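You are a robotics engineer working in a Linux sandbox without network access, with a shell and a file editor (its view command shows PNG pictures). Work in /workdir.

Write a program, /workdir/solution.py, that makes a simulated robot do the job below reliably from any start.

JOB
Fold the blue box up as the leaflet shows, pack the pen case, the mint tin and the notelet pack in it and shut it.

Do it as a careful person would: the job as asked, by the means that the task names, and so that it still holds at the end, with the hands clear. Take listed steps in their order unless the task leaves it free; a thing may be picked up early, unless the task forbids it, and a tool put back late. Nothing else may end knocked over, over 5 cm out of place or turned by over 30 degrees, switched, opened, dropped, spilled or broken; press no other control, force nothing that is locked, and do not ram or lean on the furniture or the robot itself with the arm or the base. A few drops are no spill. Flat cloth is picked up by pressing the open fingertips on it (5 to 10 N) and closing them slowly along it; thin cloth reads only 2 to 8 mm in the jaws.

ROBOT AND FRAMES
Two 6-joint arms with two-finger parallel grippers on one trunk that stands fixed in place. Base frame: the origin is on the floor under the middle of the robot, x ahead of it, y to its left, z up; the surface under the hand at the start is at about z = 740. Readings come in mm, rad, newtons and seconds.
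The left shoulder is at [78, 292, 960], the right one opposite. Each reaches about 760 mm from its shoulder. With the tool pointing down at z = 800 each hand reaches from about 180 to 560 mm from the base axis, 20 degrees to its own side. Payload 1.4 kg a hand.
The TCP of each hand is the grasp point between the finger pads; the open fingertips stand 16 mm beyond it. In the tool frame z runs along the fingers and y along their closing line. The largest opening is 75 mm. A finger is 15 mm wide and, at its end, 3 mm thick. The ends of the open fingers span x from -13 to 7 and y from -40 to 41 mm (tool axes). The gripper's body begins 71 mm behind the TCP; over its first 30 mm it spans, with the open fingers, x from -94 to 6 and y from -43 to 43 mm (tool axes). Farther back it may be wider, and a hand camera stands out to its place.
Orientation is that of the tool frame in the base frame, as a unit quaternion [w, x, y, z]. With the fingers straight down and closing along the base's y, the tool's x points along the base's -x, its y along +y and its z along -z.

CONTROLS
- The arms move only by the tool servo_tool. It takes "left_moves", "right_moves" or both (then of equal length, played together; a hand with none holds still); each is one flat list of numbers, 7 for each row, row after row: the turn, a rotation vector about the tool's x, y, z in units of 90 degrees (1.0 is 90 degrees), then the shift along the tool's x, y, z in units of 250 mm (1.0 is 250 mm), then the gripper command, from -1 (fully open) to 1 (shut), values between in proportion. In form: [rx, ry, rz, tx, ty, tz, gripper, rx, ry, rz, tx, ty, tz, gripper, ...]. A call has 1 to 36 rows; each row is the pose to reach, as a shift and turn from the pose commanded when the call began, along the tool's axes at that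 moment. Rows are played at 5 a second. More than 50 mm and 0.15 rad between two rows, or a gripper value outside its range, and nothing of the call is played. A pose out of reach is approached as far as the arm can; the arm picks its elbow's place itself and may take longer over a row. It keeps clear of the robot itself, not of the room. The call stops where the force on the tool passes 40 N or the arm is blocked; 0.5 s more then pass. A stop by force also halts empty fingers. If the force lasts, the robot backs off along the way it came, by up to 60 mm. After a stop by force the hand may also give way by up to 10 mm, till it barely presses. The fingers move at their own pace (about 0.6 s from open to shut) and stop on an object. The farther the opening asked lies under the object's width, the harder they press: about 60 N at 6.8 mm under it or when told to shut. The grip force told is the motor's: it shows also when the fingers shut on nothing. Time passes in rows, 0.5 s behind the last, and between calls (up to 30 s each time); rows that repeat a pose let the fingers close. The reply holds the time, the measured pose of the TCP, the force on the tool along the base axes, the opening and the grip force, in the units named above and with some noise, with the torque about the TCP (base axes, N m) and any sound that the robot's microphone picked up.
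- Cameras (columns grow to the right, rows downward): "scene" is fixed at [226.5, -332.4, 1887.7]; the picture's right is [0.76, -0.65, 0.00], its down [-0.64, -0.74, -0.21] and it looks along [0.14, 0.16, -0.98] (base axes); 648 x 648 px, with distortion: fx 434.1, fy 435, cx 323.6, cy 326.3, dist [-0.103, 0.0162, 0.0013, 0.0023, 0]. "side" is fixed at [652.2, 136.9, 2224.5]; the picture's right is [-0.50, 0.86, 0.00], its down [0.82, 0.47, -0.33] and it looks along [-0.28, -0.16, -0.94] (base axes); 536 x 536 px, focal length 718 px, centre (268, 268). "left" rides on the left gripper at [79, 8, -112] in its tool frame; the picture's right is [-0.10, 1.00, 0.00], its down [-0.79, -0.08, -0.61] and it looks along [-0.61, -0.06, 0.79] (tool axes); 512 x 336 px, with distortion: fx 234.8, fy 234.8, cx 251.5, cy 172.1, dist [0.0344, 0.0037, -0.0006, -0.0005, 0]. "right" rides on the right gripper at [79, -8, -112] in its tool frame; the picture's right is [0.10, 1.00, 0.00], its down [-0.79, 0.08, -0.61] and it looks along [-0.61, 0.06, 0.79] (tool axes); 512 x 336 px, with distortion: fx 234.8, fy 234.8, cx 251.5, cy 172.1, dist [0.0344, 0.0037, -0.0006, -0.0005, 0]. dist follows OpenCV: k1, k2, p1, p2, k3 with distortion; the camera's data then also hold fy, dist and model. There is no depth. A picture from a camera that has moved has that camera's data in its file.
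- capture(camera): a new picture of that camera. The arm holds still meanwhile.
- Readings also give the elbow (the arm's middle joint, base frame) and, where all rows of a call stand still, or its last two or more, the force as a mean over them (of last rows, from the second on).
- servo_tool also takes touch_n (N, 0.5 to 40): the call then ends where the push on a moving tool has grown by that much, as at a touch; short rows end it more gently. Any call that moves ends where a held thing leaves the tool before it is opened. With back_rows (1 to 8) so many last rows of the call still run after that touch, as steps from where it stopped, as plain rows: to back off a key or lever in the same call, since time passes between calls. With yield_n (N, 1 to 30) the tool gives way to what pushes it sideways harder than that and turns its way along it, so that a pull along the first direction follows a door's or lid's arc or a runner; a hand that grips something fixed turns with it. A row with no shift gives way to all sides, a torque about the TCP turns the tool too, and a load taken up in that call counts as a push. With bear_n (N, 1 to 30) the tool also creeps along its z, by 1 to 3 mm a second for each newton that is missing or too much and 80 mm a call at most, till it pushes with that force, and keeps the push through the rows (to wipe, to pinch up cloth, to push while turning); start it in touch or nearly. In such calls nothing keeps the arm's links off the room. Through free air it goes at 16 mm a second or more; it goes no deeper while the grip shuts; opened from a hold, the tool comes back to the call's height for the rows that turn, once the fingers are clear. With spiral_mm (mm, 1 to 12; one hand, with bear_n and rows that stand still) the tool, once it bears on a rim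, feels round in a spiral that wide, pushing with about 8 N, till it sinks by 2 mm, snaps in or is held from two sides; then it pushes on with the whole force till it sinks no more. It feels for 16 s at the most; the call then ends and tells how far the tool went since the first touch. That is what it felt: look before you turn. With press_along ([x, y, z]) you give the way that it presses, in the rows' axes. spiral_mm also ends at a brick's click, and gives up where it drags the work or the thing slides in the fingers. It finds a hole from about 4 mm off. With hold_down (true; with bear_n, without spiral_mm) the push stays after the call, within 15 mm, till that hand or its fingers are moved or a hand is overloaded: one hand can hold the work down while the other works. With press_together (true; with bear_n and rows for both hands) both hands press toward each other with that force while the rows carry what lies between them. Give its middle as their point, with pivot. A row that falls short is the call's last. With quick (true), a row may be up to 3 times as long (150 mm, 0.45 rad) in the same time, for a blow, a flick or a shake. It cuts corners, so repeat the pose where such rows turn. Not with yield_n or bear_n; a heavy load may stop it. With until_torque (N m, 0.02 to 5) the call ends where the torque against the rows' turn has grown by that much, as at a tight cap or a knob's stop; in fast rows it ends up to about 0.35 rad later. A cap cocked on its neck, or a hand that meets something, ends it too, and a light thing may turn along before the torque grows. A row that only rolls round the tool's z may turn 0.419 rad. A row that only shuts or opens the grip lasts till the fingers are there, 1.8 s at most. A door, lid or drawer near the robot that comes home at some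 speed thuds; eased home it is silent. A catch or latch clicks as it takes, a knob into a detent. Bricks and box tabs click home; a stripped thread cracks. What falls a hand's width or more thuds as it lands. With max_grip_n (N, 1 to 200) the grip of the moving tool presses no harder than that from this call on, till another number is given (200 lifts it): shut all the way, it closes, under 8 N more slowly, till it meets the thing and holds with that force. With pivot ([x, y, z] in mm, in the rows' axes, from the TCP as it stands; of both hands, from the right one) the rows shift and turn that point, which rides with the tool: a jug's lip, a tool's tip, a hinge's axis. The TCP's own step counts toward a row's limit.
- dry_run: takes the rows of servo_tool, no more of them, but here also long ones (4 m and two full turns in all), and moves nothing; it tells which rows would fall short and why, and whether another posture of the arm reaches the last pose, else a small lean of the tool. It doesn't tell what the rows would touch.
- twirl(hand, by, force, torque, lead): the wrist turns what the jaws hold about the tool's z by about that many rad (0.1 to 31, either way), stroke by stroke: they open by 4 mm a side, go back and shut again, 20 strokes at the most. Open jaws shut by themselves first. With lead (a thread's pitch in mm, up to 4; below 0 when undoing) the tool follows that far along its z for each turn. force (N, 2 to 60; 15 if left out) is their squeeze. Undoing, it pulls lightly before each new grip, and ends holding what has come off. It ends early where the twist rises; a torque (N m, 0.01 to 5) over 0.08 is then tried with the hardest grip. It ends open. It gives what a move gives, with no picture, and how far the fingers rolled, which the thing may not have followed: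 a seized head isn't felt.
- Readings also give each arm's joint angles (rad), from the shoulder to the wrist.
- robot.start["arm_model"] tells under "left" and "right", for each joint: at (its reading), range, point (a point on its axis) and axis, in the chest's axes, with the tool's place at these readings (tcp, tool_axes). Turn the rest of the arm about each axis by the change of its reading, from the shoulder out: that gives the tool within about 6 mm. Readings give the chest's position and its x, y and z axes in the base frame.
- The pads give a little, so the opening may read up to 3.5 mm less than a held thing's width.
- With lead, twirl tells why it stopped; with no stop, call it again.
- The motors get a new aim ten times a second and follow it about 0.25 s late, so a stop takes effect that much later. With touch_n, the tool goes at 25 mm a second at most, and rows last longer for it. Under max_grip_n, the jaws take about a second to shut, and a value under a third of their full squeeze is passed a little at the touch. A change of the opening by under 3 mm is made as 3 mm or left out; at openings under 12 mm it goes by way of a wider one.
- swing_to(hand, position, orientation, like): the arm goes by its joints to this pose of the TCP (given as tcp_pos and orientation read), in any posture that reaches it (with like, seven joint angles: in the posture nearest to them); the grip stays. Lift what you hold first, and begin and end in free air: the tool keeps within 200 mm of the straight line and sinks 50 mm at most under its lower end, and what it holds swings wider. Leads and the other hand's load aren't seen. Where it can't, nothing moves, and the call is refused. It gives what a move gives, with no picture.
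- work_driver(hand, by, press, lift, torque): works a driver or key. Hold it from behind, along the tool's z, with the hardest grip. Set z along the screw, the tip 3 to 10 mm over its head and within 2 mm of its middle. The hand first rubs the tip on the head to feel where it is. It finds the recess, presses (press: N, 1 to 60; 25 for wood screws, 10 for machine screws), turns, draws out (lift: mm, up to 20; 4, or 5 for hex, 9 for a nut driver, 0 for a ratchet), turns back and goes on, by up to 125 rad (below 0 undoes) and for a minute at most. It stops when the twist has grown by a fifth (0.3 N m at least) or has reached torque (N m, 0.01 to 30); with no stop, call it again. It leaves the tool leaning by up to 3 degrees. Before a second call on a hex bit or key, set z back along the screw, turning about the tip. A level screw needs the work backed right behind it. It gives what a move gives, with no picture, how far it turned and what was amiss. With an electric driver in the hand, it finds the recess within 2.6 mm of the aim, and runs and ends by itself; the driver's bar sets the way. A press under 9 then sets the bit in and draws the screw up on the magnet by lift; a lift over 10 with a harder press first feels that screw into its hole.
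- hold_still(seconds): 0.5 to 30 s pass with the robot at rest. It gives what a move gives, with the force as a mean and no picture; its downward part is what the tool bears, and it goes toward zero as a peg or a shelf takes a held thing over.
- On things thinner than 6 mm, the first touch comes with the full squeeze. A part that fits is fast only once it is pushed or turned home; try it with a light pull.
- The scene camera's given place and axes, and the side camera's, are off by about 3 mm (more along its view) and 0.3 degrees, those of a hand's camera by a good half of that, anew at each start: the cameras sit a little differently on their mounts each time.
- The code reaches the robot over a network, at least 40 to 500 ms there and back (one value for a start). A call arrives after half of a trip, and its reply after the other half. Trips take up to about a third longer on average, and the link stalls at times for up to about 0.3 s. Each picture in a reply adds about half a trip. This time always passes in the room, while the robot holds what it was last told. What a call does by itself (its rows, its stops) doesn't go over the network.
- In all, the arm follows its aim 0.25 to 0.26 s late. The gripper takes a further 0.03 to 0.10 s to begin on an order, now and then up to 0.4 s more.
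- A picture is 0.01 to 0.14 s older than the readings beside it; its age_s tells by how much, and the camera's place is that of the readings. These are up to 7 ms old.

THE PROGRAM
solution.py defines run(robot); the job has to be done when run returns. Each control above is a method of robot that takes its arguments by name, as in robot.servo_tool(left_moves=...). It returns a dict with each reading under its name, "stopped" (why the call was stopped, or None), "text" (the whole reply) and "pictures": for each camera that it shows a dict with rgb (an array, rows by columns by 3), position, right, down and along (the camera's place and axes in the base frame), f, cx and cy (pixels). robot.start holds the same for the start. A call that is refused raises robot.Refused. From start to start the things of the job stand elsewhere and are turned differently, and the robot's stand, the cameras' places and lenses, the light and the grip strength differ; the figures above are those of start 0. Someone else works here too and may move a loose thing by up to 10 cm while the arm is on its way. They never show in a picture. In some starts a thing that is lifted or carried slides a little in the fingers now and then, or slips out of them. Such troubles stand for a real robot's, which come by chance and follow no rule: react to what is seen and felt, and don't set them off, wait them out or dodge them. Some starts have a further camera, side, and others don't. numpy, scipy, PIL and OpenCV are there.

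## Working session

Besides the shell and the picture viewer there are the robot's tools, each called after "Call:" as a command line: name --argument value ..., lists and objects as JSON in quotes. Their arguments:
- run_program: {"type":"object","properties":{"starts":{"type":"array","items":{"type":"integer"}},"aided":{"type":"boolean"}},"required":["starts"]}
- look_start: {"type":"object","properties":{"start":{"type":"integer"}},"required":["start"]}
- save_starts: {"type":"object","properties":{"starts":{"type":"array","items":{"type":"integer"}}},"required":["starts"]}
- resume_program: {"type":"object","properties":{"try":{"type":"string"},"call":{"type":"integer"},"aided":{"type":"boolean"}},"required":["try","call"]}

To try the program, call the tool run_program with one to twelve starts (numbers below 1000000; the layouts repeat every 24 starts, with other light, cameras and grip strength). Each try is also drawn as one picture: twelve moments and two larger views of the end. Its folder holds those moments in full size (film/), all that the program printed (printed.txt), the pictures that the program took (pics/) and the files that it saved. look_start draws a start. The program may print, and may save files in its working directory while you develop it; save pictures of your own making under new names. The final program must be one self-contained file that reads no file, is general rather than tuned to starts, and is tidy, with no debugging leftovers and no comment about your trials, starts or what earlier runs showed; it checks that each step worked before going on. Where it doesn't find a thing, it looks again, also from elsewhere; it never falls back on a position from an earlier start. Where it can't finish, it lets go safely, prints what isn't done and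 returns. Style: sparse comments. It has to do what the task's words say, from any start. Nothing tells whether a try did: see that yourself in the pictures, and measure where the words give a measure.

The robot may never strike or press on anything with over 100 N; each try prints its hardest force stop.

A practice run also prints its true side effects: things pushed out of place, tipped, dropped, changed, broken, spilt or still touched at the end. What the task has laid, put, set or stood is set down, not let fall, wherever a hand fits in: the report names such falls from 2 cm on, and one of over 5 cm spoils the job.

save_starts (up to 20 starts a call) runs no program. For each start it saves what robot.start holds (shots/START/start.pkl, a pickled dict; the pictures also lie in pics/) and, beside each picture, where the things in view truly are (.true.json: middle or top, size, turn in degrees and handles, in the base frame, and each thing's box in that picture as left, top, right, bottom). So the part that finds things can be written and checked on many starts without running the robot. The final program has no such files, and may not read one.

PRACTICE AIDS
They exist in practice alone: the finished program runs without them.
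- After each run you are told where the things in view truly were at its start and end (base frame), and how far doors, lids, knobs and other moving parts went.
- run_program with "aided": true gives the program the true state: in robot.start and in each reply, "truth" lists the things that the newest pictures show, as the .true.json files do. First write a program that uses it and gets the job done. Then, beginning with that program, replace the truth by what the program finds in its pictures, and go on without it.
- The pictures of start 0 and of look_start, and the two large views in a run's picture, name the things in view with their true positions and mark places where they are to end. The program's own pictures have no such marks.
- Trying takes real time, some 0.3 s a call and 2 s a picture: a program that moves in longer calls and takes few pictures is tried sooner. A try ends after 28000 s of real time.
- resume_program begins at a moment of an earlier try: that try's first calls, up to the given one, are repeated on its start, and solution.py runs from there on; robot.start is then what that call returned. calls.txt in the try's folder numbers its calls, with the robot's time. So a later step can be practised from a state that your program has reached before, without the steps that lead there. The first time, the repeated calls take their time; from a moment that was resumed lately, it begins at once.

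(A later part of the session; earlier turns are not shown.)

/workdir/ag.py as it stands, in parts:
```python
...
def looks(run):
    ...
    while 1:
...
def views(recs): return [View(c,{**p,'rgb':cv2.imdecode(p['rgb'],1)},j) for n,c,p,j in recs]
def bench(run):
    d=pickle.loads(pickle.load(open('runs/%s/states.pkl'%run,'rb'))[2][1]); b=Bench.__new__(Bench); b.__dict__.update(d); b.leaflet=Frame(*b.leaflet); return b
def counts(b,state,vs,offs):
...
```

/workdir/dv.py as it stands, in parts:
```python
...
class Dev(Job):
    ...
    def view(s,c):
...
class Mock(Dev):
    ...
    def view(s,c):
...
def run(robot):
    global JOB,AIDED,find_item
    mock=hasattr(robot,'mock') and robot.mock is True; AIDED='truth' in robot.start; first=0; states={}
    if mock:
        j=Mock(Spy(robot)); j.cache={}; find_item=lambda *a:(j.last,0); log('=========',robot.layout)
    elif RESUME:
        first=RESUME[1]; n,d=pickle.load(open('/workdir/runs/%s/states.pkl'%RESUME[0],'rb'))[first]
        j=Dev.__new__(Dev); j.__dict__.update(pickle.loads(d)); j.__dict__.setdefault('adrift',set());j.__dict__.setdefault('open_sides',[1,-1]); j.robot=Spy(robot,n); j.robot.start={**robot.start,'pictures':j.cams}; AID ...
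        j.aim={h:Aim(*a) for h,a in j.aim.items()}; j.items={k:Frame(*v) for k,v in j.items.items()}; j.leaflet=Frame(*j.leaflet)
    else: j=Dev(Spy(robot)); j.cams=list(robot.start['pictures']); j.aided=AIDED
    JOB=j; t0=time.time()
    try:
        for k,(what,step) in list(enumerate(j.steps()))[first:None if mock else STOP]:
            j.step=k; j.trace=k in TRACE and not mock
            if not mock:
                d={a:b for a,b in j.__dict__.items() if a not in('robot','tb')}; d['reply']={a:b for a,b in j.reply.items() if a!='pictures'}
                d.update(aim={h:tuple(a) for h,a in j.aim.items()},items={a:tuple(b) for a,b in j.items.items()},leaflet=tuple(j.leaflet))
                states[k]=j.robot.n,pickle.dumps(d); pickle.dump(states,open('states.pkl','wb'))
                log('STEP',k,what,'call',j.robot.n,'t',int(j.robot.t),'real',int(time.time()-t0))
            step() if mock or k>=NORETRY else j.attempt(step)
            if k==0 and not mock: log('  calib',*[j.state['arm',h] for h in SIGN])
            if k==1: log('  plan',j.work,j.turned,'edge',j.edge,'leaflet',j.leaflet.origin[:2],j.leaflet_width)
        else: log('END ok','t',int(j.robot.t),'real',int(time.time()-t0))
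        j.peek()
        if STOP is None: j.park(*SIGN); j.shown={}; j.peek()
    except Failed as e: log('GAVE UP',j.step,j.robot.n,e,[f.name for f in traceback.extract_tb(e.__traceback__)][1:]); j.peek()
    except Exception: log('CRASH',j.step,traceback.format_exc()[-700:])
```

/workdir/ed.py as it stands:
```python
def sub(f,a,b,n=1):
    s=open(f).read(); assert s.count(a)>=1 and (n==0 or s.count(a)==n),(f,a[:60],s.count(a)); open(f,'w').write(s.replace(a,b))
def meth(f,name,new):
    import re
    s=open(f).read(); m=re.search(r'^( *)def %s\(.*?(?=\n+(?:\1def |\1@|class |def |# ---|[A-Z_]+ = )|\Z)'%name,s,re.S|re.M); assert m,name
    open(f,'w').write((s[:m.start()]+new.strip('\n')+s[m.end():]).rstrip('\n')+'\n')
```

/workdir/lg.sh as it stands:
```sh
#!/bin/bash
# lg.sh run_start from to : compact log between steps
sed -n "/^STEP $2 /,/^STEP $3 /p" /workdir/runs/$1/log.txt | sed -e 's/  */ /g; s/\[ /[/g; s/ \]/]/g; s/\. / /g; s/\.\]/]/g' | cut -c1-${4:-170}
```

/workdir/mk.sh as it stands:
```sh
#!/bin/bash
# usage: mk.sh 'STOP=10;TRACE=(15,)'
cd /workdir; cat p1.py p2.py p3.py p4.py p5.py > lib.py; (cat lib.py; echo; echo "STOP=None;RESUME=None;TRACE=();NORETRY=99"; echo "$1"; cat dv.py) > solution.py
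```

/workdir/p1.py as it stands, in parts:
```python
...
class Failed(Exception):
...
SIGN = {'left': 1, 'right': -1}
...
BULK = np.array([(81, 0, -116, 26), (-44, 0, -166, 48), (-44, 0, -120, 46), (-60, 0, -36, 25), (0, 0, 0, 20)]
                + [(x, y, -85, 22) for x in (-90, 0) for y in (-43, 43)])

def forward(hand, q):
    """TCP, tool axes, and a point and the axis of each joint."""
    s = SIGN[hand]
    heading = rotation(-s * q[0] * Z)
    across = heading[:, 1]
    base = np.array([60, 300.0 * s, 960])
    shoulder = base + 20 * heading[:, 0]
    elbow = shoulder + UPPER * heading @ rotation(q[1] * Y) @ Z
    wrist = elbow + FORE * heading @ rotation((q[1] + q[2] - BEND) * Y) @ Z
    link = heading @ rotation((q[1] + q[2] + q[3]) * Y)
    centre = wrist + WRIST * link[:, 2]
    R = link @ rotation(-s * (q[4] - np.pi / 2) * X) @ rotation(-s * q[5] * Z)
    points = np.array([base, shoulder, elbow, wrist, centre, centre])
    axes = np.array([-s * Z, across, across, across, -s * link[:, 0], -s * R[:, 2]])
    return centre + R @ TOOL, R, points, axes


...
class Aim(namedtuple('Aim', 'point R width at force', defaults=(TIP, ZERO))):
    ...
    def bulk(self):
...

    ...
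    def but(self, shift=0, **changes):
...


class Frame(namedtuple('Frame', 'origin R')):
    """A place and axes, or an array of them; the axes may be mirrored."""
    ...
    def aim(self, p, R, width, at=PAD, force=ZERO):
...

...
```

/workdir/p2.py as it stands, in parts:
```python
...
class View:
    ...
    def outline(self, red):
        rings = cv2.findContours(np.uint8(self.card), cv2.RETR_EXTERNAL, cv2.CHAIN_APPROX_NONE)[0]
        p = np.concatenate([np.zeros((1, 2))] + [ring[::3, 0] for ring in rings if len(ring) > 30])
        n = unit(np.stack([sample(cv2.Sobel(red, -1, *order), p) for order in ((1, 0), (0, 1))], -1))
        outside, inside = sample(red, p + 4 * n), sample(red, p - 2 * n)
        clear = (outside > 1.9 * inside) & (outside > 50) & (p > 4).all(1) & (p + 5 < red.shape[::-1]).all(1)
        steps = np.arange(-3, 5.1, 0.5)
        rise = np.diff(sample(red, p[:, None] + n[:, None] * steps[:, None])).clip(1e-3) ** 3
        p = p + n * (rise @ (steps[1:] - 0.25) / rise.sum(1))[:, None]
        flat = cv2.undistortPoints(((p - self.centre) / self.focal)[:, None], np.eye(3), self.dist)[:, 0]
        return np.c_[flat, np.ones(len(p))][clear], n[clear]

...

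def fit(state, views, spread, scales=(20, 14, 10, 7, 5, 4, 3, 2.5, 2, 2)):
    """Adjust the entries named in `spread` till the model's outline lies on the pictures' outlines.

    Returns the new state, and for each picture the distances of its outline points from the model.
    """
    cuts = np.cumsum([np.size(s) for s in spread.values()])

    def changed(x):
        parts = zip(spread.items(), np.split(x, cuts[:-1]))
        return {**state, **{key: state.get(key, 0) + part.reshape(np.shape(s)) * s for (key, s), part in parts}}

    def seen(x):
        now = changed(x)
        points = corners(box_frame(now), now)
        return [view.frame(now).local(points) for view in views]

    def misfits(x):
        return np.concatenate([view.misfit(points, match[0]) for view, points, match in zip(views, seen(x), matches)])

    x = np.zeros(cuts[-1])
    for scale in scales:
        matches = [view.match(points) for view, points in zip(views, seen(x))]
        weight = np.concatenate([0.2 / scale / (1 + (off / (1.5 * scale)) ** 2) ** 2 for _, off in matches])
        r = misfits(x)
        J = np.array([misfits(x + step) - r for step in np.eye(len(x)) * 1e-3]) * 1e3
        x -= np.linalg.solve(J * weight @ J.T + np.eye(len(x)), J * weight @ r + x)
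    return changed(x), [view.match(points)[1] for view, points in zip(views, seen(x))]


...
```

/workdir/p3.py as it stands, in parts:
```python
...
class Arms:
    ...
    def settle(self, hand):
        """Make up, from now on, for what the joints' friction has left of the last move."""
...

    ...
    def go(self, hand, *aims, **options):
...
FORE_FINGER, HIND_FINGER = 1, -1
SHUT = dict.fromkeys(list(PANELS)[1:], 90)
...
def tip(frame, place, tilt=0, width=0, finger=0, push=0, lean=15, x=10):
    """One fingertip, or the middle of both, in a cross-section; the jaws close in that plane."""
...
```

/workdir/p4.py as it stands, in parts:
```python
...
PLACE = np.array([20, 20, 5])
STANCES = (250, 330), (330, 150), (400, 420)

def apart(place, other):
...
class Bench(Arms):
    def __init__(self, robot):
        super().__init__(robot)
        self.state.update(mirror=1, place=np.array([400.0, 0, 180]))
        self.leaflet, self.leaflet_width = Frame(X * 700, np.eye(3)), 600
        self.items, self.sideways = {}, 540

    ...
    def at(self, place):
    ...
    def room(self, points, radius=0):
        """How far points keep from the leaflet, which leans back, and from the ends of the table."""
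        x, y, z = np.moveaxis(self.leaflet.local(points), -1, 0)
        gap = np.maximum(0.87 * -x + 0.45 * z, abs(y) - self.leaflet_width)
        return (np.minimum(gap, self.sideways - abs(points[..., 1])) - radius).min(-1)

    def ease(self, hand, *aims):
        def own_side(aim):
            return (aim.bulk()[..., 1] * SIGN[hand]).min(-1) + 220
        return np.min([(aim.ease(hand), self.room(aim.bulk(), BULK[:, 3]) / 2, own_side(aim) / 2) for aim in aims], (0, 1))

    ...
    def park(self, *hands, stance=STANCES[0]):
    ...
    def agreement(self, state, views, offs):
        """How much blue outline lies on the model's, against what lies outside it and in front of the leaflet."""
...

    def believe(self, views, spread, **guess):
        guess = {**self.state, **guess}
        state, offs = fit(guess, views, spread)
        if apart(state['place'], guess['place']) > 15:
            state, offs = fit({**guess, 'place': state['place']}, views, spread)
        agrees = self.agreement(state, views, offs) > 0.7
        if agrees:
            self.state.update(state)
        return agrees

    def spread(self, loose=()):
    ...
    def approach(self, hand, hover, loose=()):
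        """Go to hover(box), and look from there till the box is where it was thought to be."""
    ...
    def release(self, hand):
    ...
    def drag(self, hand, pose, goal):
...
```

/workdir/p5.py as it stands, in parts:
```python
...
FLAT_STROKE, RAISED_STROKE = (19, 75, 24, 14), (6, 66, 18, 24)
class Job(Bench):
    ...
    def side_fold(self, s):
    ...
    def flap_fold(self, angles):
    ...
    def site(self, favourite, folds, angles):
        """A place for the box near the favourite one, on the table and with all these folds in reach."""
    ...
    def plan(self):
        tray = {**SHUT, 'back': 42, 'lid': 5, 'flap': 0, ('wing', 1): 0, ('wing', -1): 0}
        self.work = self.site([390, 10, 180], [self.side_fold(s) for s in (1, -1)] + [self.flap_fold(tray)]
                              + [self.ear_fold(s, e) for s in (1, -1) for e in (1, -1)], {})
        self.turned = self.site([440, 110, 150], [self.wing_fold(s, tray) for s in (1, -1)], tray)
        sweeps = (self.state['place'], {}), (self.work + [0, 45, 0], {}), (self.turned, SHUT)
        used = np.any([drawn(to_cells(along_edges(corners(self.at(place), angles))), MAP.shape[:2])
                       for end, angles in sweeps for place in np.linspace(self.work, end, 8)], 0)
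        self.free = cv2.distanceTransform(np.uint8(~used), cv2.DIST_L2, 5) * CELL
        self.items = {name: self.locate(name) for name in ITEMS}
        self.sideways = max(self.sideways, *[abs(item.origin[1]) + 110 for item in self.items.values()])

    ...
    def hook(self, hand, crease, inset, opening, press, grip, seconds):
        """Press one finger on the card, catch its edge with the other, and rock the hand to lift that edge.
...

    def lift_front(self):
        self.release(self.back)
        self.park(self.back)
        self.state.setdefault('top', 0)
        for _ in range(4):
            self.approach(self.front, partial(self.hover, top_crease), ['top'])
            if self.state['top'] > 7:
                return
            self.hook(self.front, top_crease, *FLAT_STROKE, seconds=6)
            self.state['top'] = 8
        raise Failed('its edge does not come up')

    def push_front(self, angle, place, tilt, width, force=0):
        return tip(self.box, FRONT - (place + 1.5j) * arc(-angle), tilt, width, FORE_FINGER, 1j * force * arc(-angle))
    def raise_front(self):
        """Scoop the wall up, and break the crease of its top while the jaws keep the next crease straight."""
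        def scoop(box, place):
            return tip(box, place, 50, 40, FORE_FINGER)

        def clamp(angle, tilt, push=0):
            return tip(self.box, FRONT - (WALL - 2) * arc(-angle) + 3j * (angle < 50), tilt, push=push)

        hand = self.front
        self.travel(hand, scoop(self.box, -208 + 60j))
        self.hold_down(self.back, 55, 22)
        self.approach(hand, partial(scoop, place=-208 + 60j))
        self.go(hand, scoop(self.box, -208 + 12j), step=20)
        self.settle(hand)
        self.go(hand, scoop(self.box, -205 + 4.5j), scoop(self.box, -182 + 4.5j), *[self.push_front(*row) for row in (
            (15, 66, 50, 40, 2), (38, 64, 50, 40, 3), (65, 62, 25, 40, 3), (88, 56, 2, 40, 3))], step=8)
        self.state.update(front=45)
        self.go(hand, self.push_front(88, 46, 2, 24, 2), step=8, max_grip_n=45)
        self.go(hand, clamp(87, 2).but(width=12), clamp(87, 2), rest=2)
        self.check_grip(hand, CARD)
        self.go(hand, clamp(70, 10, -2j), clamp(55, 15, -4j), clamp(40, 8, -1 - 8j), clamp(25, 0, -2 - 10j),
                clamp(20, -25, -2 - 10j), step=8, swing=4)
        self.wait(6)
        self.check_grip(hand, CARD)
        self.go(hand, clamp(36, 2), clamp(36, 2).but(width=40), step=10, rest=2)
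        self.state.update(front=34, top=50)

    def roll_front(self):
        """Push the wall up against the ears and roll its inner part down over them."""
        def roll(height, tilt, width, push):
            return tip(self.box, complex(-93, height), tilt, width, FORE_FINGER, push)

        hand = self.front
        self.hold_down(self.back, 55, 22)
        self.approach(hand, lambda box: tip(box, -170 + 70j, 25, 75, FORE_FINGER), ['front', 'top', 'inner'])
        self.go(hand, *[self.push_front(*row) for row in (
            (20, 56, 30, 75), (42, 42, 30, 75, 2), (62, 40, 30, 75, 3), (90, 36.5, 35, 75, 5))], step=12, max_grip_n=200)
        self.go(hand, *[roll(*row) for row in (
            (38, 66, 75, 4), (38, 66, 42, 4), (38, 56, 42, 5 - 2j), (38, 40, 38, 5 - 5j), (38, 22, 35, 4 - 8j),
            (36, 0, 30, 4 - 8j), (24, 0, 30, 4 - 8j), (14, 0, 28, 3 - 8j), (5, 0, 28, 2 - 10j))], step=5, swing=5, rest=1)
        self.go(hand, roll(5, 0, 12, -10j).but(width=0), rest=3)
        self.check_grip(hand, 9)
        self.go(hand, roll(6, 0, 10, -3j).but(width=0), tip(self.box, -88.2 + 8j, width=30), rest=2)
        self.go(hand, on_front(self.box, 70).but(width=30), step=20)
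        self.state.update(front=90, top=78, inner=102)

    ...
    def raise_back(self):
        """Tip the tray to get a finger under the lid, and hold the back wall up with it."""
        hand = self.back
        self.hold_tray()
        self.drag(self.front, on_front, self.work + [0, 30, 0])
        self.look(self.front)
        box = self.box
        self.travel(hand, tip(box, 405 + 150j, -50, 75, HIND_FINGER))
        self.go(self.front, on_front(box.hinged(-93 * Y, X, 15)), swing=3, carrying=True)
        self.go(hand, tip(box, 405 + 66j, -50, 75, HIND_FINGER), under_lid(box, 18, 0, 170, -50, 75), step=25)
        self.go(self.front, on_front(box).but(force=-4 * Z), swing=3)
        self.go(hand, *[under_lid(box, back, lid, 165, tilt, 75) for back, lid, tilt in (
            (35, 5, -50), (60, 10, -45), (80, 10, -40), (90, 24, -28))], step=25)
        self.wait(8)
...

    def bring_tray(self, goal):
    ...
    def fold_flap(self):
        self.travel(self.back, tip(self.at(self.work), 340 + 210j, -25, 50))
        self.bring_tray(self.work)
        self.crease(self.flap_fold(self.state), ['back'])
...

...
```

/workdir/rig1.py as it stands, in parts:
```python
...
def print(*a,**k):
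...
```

View /tmp/a.png

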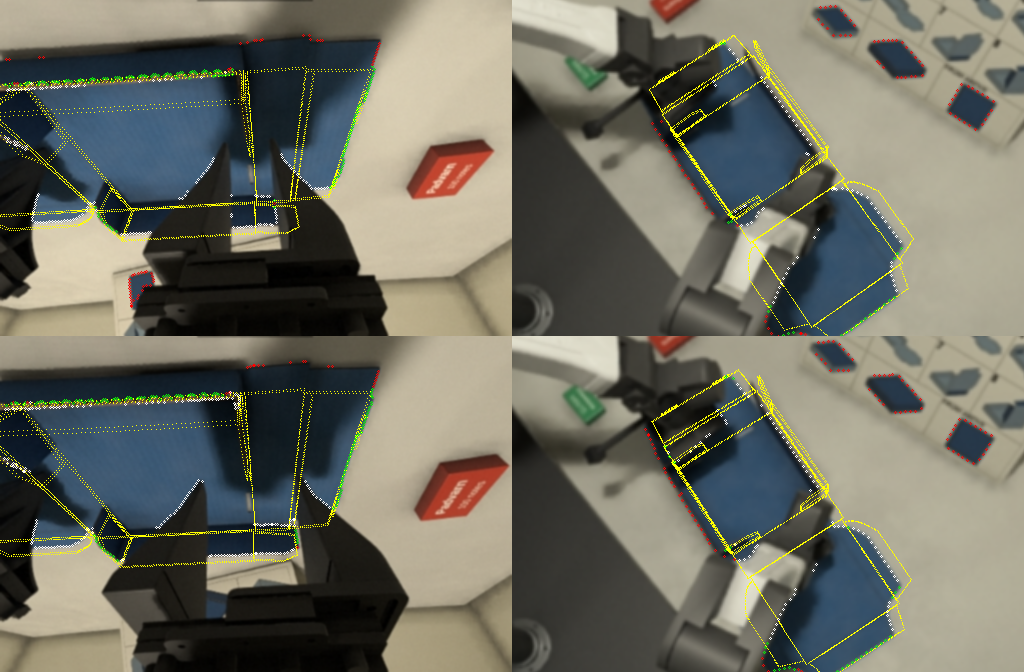

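```bash
cd /workdir && python3 - <<'E'
from ed import *
sub('p2.py','''        rings = cv2.findContours(np.uint8(self.card), cv2''','''        cut_edge = np.ones((13, 13) if self.camera in SIGN else (5, 5))
        rings = cv2.findContours(cv2.morphologyEx(np.uint8(self.card), cv2.MORPH_CLOSE, cut_edge),
                                 cv2''')
sub('p2.py','scales=(20, 14, 10, 7, 5, 4, 3, 2.5, 2, 2)','scales=(10, 7, 5, 4, 3, 2.5, 2, 2)')
meth('p4.py','believe','''
    def believe(self, views, spread, **guess):
        state = {**self.state, **guess}
        state = fit(state, [view for view in views if view.camera == 'scene'], {'place': PLACE}, (20, 15, 10, 7, 5, 3, 2))[0]
        state, offs = fit(state, views, spread)
        agrees = self.agreement(state, views, offs) > 0.7
        if agrees:
            self.state.update(state)
        return agrees
''')
sub('p4.py','(400, 420)','(400, 400)')
sub('p4.py','self.items, self.sideways = {}, 540','self.items, self.ends = {}, (-490, 490)')
sub('p4.py','''        return (np.minimum(gap, self.sideways - abs(points[..., 1])) - radius).min(-1)''',
'''        return (np.min([gap, points[..., 1] - self.ends[0], self.ends[1] - points[..., 1]], 0) - radius).min(-1)''')
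sub('p4.py','self.room(aim.bulk(), BULK[:, 3])','self.room(aim.bulk(), BULK[:, 3] + WRIST_MOTOR)')
sub('p1.py','''

def forward(hand, q):''','''WRIST_MOTOR = 22 * np.eye(len(BULK))[1]


def forward(hand, q):''')
sub('p5.py','''        self.sideways = max(self.sideways, *[abs(item.origin[1]) + 110 for item in self.items.values()])''',
'''        table = [*self.ends, *[item.origin[1] + rim for item in self.items.values() for rim in (-125, 125)]]
        self.ends = min(table), max(table)''')
sub('p5.py','''[self.side_fold(s) for s in (1, -1)] + [self.flap_fold(tray)]
''','''[self.side_fold(s) for s in (1, -1)]
''')
sub('p5.py','''        sweeps = (self.state['place'], {}), (self.work + [0, 45, 0], {}), (self.turned, SHUT)
''','''        self.packing = self.site([390, 110, 180], [self.flap_fold(tray)], tray)
        sweeps = (self.state['place'], {}), (self.work + [0, 45, 0], {}), (self.turned, SHUT), (self.packing, SHUT)
''')
sub('p5.py','self.drag(self.front, on_front, self.work + [0, 30, 0])','self.drag(self.front, on_front, self.packing)')
sub('p5.py','tip(self.at(self.work), 340','tip(self.at(self.packing), 340')
sub('p5.py','self.bring_tray(self.work)','self.bring_tray(self.packing)')
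sub('p5.py','''        self.approach(hand, lambda box: tip(box, -170 + 70j, 25, 75, FORE_FINGER), ['front', 'top', 'inner'])
        self.go(hand, *[self.push_front(*row) for row in (
            (20, 56, 30, 75), (42, 42, 30, 75, 2), (62, 40, 30, 75, 3), (90, 36.5, 35, 75, 5))], step=12, max_grip_n=200)
        self.go(hand, *[roll(*row) for row in (
            (38, 66, 75, 4), (38, 66, 42, 4), (38, 56, 42, 5 - 2j), (38, 40, 38, 5 - 5j), (38, 22, 35, 4 - 8j),
            (36, 0, 30, 4 - 8j), (24, 0, 30, 4 - 8j), (14, 0, 28, 3 - 8j), (5, 0, 28, 2 - 10j))], step=5, swing=5, rest=1)
''','''        self.approach(hand, lambda box: tip(box, -185 + 70j, 50, 44, FORE_FINGER))
        self.go(hand, roll(22, 56, 44, 0, -176), step=20, max_grip_n=200)
        self.settle(hand)
        self.go(hand, roll(19, 56, 44, 0, -157), roll(28, 56, 44, 2, -129), roll(28, 56, 44, 5 - 2j), step=10)
        self.go(hand, *[roll(*row) for row in (
            (32, 40, 38, 5 - 5j), (34, 22, 35, 4 - 8j), (33, 0, 30, 4 - 8j), (24, 0, 30, 4 - 8j), (14, 0, 28, 3 - 8j),
            (5, 0, 28, 2 - 10j))], step=5, swing=5, rest=1)
''')
sub('p5.py','''        def roll(height, tilt, width, push):
            return tip(self.box, complex(-93, height)''','''        def roll(height, tilt, width, push, y=-93):
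            return tip(self.box, complex(y, height)''')
sub('p5.py','''        self.state.update(front=34, top=50)
''','''        self.state.update(front=31, top=52, inner=12)
        self.go(hand, clamp(36, 2).but(80 * Z, width=40), step=25)
''')
sub('dv.py',"j.__dict__.setdefault('adrift',set());","j.__dict__.setdefault('ends',(-490,490));j.__dict__.setdefault('packing',np.array([390,110,176]));")
sub('ag.py',"b.leaflet=Frame(*b.leaflet);","b.leaflet=Frame(*b.leaflet); b.__dict__.setdefault('ends',(-490,490));")
E
./mk.sh ''; cat > ev.py <<'E'
from ag import *
def short(k): return k if isinstance(k,str) else k[0][0]+''.join('+' if v>0 else '-' for v in k[1:])
for run in sys.argv[1:]:
    b=bench(run); E=[]; A=[]; N=[]; D=[]; a0=b.agreement
    b.agreement=lambda *a:(A.append(a0(*a)),1)[1]
    for n,st,sp,recs,t in looks(run):
        if ('mount','scene') not in st or 'place' not in t: continue
        b.state=dict(st); b.believe(views(recs),sp); E.append(b.state['place']-t['place']); N.append(n)
        D+=['%d:%s %d/%d'%(n,short(k),b.state[k],t[k]) for k in sp if k in t and k!='place' and sp[k]>2 and abs(b.state[k]-t[k])>10]
    E=np.array(E); m=np.median(E,0); e=apart(E,m)
    print(run,len(E),'gauge',m,'std',E.std(0),'worst',[(N[k],(E[k]-m).round(1)) for k in np.argsort(-e)[:3]],'agree',np.sort(A)[:3].round(2).tolist(),D)
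E
(python3 ev.py 047_start0 043_start13 > /tmp/e1 &  python3 ev.py 047_start5 047_start9 >/tmp/e2; wait); cat /tmp/e1 /tmp/e2 | sed 's/array//g'
```

```text
047_start0 37 gauge [-1.9  1.5  0.2] std [1.  1.2 0.2] worst [(253, ([-2.2,  1.9,  0.5])), (247, ([-1. , -2.9,  0.3])), (140, ([-1.2, -2.4,  0.1]))] agree [0.9, 0.9, 0.9] []
043_start13 28 gauge [-6.8  4.   0.1] std [1.1 0.9 0.3] worst [(270, ([ 4.2, -0.3, -1. ])), (332, ([-0.7,  1.8,  0.5])), (222, ([-2.3,  0.4,  0.2]))] agree [0.86, 0.87, 0.88] []
047_start5 38 gauge [-0.4  9.   1.1] std [1.2 0.8 0.2] worst [(53, ([-2.6,  1.8, -0.2])), (310, ([ 2.2, -0.7,  0.4])), (251, ([-2.5, -0.3,  0.2]))] agree [0.8, 0.84, 0.84] ['373:top 12/2']
047_start9 39 gauge [-8.5  9.3  0.5] std [1.3 0.7 0.2] worst [(297, ([ 2.5, -0.7, -0. ])), (300, ([ 2.4,  0.8, -0.1])), (313, ([ 2.3, -0.9,  0.1]))] agree [0.75, 0.78, 0.86] ['381:top 11/0', '468:top 62/51']
```

```bash
cd /workdir && python3 - <<'E'
from ed import *
sub('p4.py','offs) > 0.7','offs) > 0.65')
meth('p5.py','lift_front','''
    def lift_front(self):
        self.release(self.back)
        self.park(self.back)
        self.state.setdefault('inner', 0)
        for _ in range(5):
            self.approach(self.front, partial(self.hover, top_crease), ['inner'])
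            if self.state['inner'] > 7:
                return
            self.hook(self.front, top_crease, *FLAT_STROKE, seconds=4)
            self.state['inner'] = 8
        raise Failed('its edge does not come up')
''')
E
./mk.sh ''; python3 mock.py 0 8 9 12 20 22 >/dev/null; grep -E "====|LOW|tight|GAVE|CRASH|drawn|plan" /tmp/mock/log.txt  | cut -c1-70 | sed 's/edge.*//' | tr '\n' ' ' | sed 's/=========/\n/g'; ./mk.sh 'TRACE=(13,22);NORETRY=11;RESUME=("047_start5",13)'
```

```text
 0   plan [390  10 176] [440 110 150]  
 8   plan [370  10 184] [380 100 158]    LOW 3 ['put', 'travel', 'go'] -1.9 20.7 left   LOW 20 ['put', 'travel', 'go'] -0.4 19.2 left 
 9   plan [390  10 176] [440 110 150]    tight 5 5.6 right [1, -1, -75] 
 12   plan [410  10 172] [440 110 150]    drawn 
 20   plan [370  10 172] [440 110 150]  
 22   plan [390  10 176] [430 110 154]  
```

Call:
resume_program --try "047_start5" --call 457 --aided true

```text
start 5: the program ran to its end; ended at 689 s after 75 calls; force stops 1, the hardest at 40 N; side effects: none; picture: runs/048_start5/film.png
truly, at the start (base frame, mm): blue box middle [517.0, 112.0, 741.0], turned 159.0 degrees; pen case middle [464.0, -366.0, 750.0], turned 134.0 degrees; blue box inside top [516.0, 110.0, 743.0], turned 159.0 degrees; mint tin middle [541.0, 385.0, 750.0], turned 83.0 degrees; notelet pack middle [374.0, 408.0, 749.0], turned -35.0 degrees; blue box right lid wing middle [331.0, -62.0, 741.0], turned to 0.0 degrees (shut 90.0, open 0.0); blue box right back ear middle [363.0, 48.0, 741.0], turned to 0.0 degrees (shut 90.0, open 0.0); blue box right side middle [404.0, 155.0, 741.0], turned to 0.0 degrees (shut 90.0, open 0.0); blue box right front ear middle [447.0, 265.0, 741.0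], turned to -0.0 degrees (shut 90.0, open 0.0); blue box lid middle [435.0, -99.0, 741.0], turned to 0.0 degrees (shut 90.0, open 0.0); blue box back wall middle [475.0, 4.0, 741.0], turned to -0.0 degrees (shut 90.0, open 0.0); blue box lid flap middle [397.0, -198.0, 741.0], turned to 0.0 degrees (shut 90.0, open 0.0); blue box front wall middle [559.0, 219.0, 741.0], turned to -0.0 degrees (shut 90.0, open 0.0); blue box wall top middle [569.0, 245.0, 741.0], turned to -0.0 degrees (shut 90.0, open 0.0); blue box inner wall middle [578.0, 270.0, 741.0], turned to 0.0 degrees (shut 90.0, open 0.0); blue box left lid wing middle [537.0, -142.0, 741.0], turned to 0.0 degrees (shut 90.0, open 0.0)
truly, at the end (base frame, mm): blue box middle [391.0, -5.0, 741.0], turned 175.0 degrees; pen case middle [473.0, -408.0, 750.0], turned -151.0 degrees; blue box inside top [391.0, -7.0, 743.0], turned 175.0 degrees; mint tin middle [541.0, 385.0, 750.0], turned 83.0 degrees; notelet pack middle [374.0, 408.0, 749.0], turned -35.0 degrees; blue box wall top middle [399.0, 83.0, 791.0], turned to 70.0 degrees (shut 90.0, open 0.0); blue box inner wall middle [398.0, 79.0, 768.0], turned to 107.7 degrees (shut 90.0, open 0.0); blue box front wall middle [399.0, 86.0, 766.0], turned to 89.7 degrees (shut 90.0, open 0.0); blue box right side middle [294.0, 4.0, 766.0], turned to 88.3 degrees (shut 90.0, open 0.0); blue box left side middle [488.0, -14.0, 766.0], turned to 88.3 degrees (shut 90.0, open 0.0); blue box right back ear middle [313.0, -87.0, 766.0], turned to 88.5 degrees (shut 90.0, open 0.0); blue box left back ear middle [453.0, -100.0, 766.0], turned to 87.8 degrees (shut 90.0, open 0.0); blue box back wall middle [380.0, -120.0, 742.0], turned to 0.1 degrees (shut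 90.0, open 0.0); blue box right lid wing middle [260.0, -224.0, 742.0], turned to 1.0 degrees (shut 90.0, open 0.0); blue box lid flap middle [360.0, -336.0, 742.0], turned to 0.0 degrees (shut 90.0, open 0.0); blue box lid middle [370.0, -230.0, 742.0], turned to -0.1 degrees (shut 90.0, open 0.0)
truly, parts that move: blue box right lid wing turns from 90 (shut) to 0 (open) degrees: 0 at the start, 0 to 2.6 on the way, 1 at the end; blue box right back ear turns from 90 (shut) to 0 (open) degrees: 0 at the start, -17.1 to 149.8 on the way, 88.5 at the end; blue box right side turns from 90 (shut) to 0 (open) degrees: 0 at the start, 0 to 143.6 on the way, 88.3 at the end; blue box right front ear turns from 90 (shut) to 0 (open) degrees: -0 at the start, -16.8 to 149.4 on the way, 89.6 at the end; blue box lid turns from 90 (shut) to 0 (open) degrees: 0 at the start, -0.4 to 2.3 on the way, -0.1 at the end; blue box back wall turns from 90 (shut) to 0 (open) degrees: -0 at the start, -0.5 to 1.6 on the way, 0.1 at the end; blue box lid flap turns from 90 (shut) to 0 (open) degrees: 0 at the start, 0 to 0 on the way, 0 at the end; blue box front wall turns from 90 (shut) to 0 (open) degrees: -0 at the start, -1.1 to 90.6 on the way, 89.7 at the end
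```

```bash
cd /workdir && cat > lt.sh <<'E'
#!/bin/bash
# compact trace: lt.sh run from to
./lg.sh $1 $2 $3 ${4:-150} | sed 's/raise_front/rf/; s/roll_front/ro/; s/raise_back/rb/' | awk '/^ true/{sub(/^ true [0-9]+ /,""); p=$0; sub(/\].*/,"]",p); q=$0; sub(/^\[[^]]*\]/,"",q); split(substr(p,2),a," "); if((a[1]-x)^2+(a[2]-y)^2>2){x=a[1];y=a[2];q=p q}; printf " => %s",q; next}{printf "\n%s",$0}' | grep -v "hold_down\|hook\|straddle"
E
chmod +x lt.sh; ./lt.sh 048_start5 13 30
```

```text
STEP 13 fold the inner wall down call 457 t 0 real 0
 look 0.96 460 [390.8 -4.6 174.8] err [-1.1 10 1.2] front=30 top=52 inner=12(0) s+=85 e++=89 e+-=89 s-=87 e-+=88 e--=88
 462 ro l at [13.2 -186.7 23.9] lag [-2.6 -1.1 1.9] F [2 0 2] w 43.4 0 => [390.8 -4.6 174.8]
 466 ro l at [15.3 -167.5 20.6] lag [-0 -0.9 1.6] F [-1 -1 0] w 43.4 0 => 
 470 ro l at [16.7 -136.1 28.8] lag [1.9 2.5 0.8] F [-3 -3 -2] w 43.4 0 =>  front=50 top=63 inner=16
 474 ro l at [18.6 -103.3 25.7] lag [4.6 -0.7 -2.3] F [5 -4 4] w 43.6 1 =>  front=80 top=66
 478 ro l at [18.4 -100.1 27.3] lag [4.4 2.5 -4.7] F [0 -3 2] w 37.3 2 =>  front=89 top=75 inner=21 e+-=95 e--=93
 482 ro l at [19.6 -100.2 25.9] lag [5.6 2.4 -8.1] F [0 -3 2] w 32.9 2 =>  top=92 inner=25 s+=89 e+-=91 s-=89
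 486 ro l at [19.6 -98.8 25.6] lag [5.6 4 -7.4] F [2 -6 3] w 30.4 4 =>  top=98 inner=37
 490 ro l at [19.6 -99 23.2] lag [5.6 3.8 -0.8] F [1 -4 8] w 30.4 4 =>  inner=41 e--=91
 !! 494 ['stopped in row 3 (left hand): the held thing left the tool; the commanded pose is now the measured one']
 495 ro l at [19.3 -100.2 7.9] lag [5.3 2.6 -6.1] F [2 -4 5] w 26.3 4 =>  inner=60
 499 ro l at [18.8 -101.1 6.4] lag [4.6 1.9 1.4] F [1 -2 9] w 26.5 5 => 
 503 ro l at [17.9 -102.6 6.1] lag [3.6 0.4 1.1] F [1 0 12] w 8.6 32 =>  top=70 inner=110
 507 ro l at [17.5 -101.5 6.8] lag [3.2 1.5 0.8] F [-1 1 6] w 8.6 33 => 
 511 ro l at [16.4 -95.8 6.9] lag [2.3 2.4 -1.1] F [0 -2 -1] w 29.5 0 => 
 515 ro l at [15.6 -97.4 88.6] lag [1.4 0.7 -3.4] F [-5 3 0] w 29.5 0 => 
STEP 14 lock the front wall call 518 t 669 real 77
 look 0.97 525 [390.8 -5 174.7] err [-0.4 9.1 1.3] top=70(78) inner=108(102)
 527 lock_front l at [2.6 -96.8 61.9] lag [-0.7 0.2 3.9] F [-1 1 1] w 0.0 43
 528 lock_front l at [5.9 -95.2 49.3] lag [2.7 -1.8 -1.7] F [2 -2 25] w 0.0 43
GAVE UP 14 530 the tabs do not click ['lock_front'] => 
```

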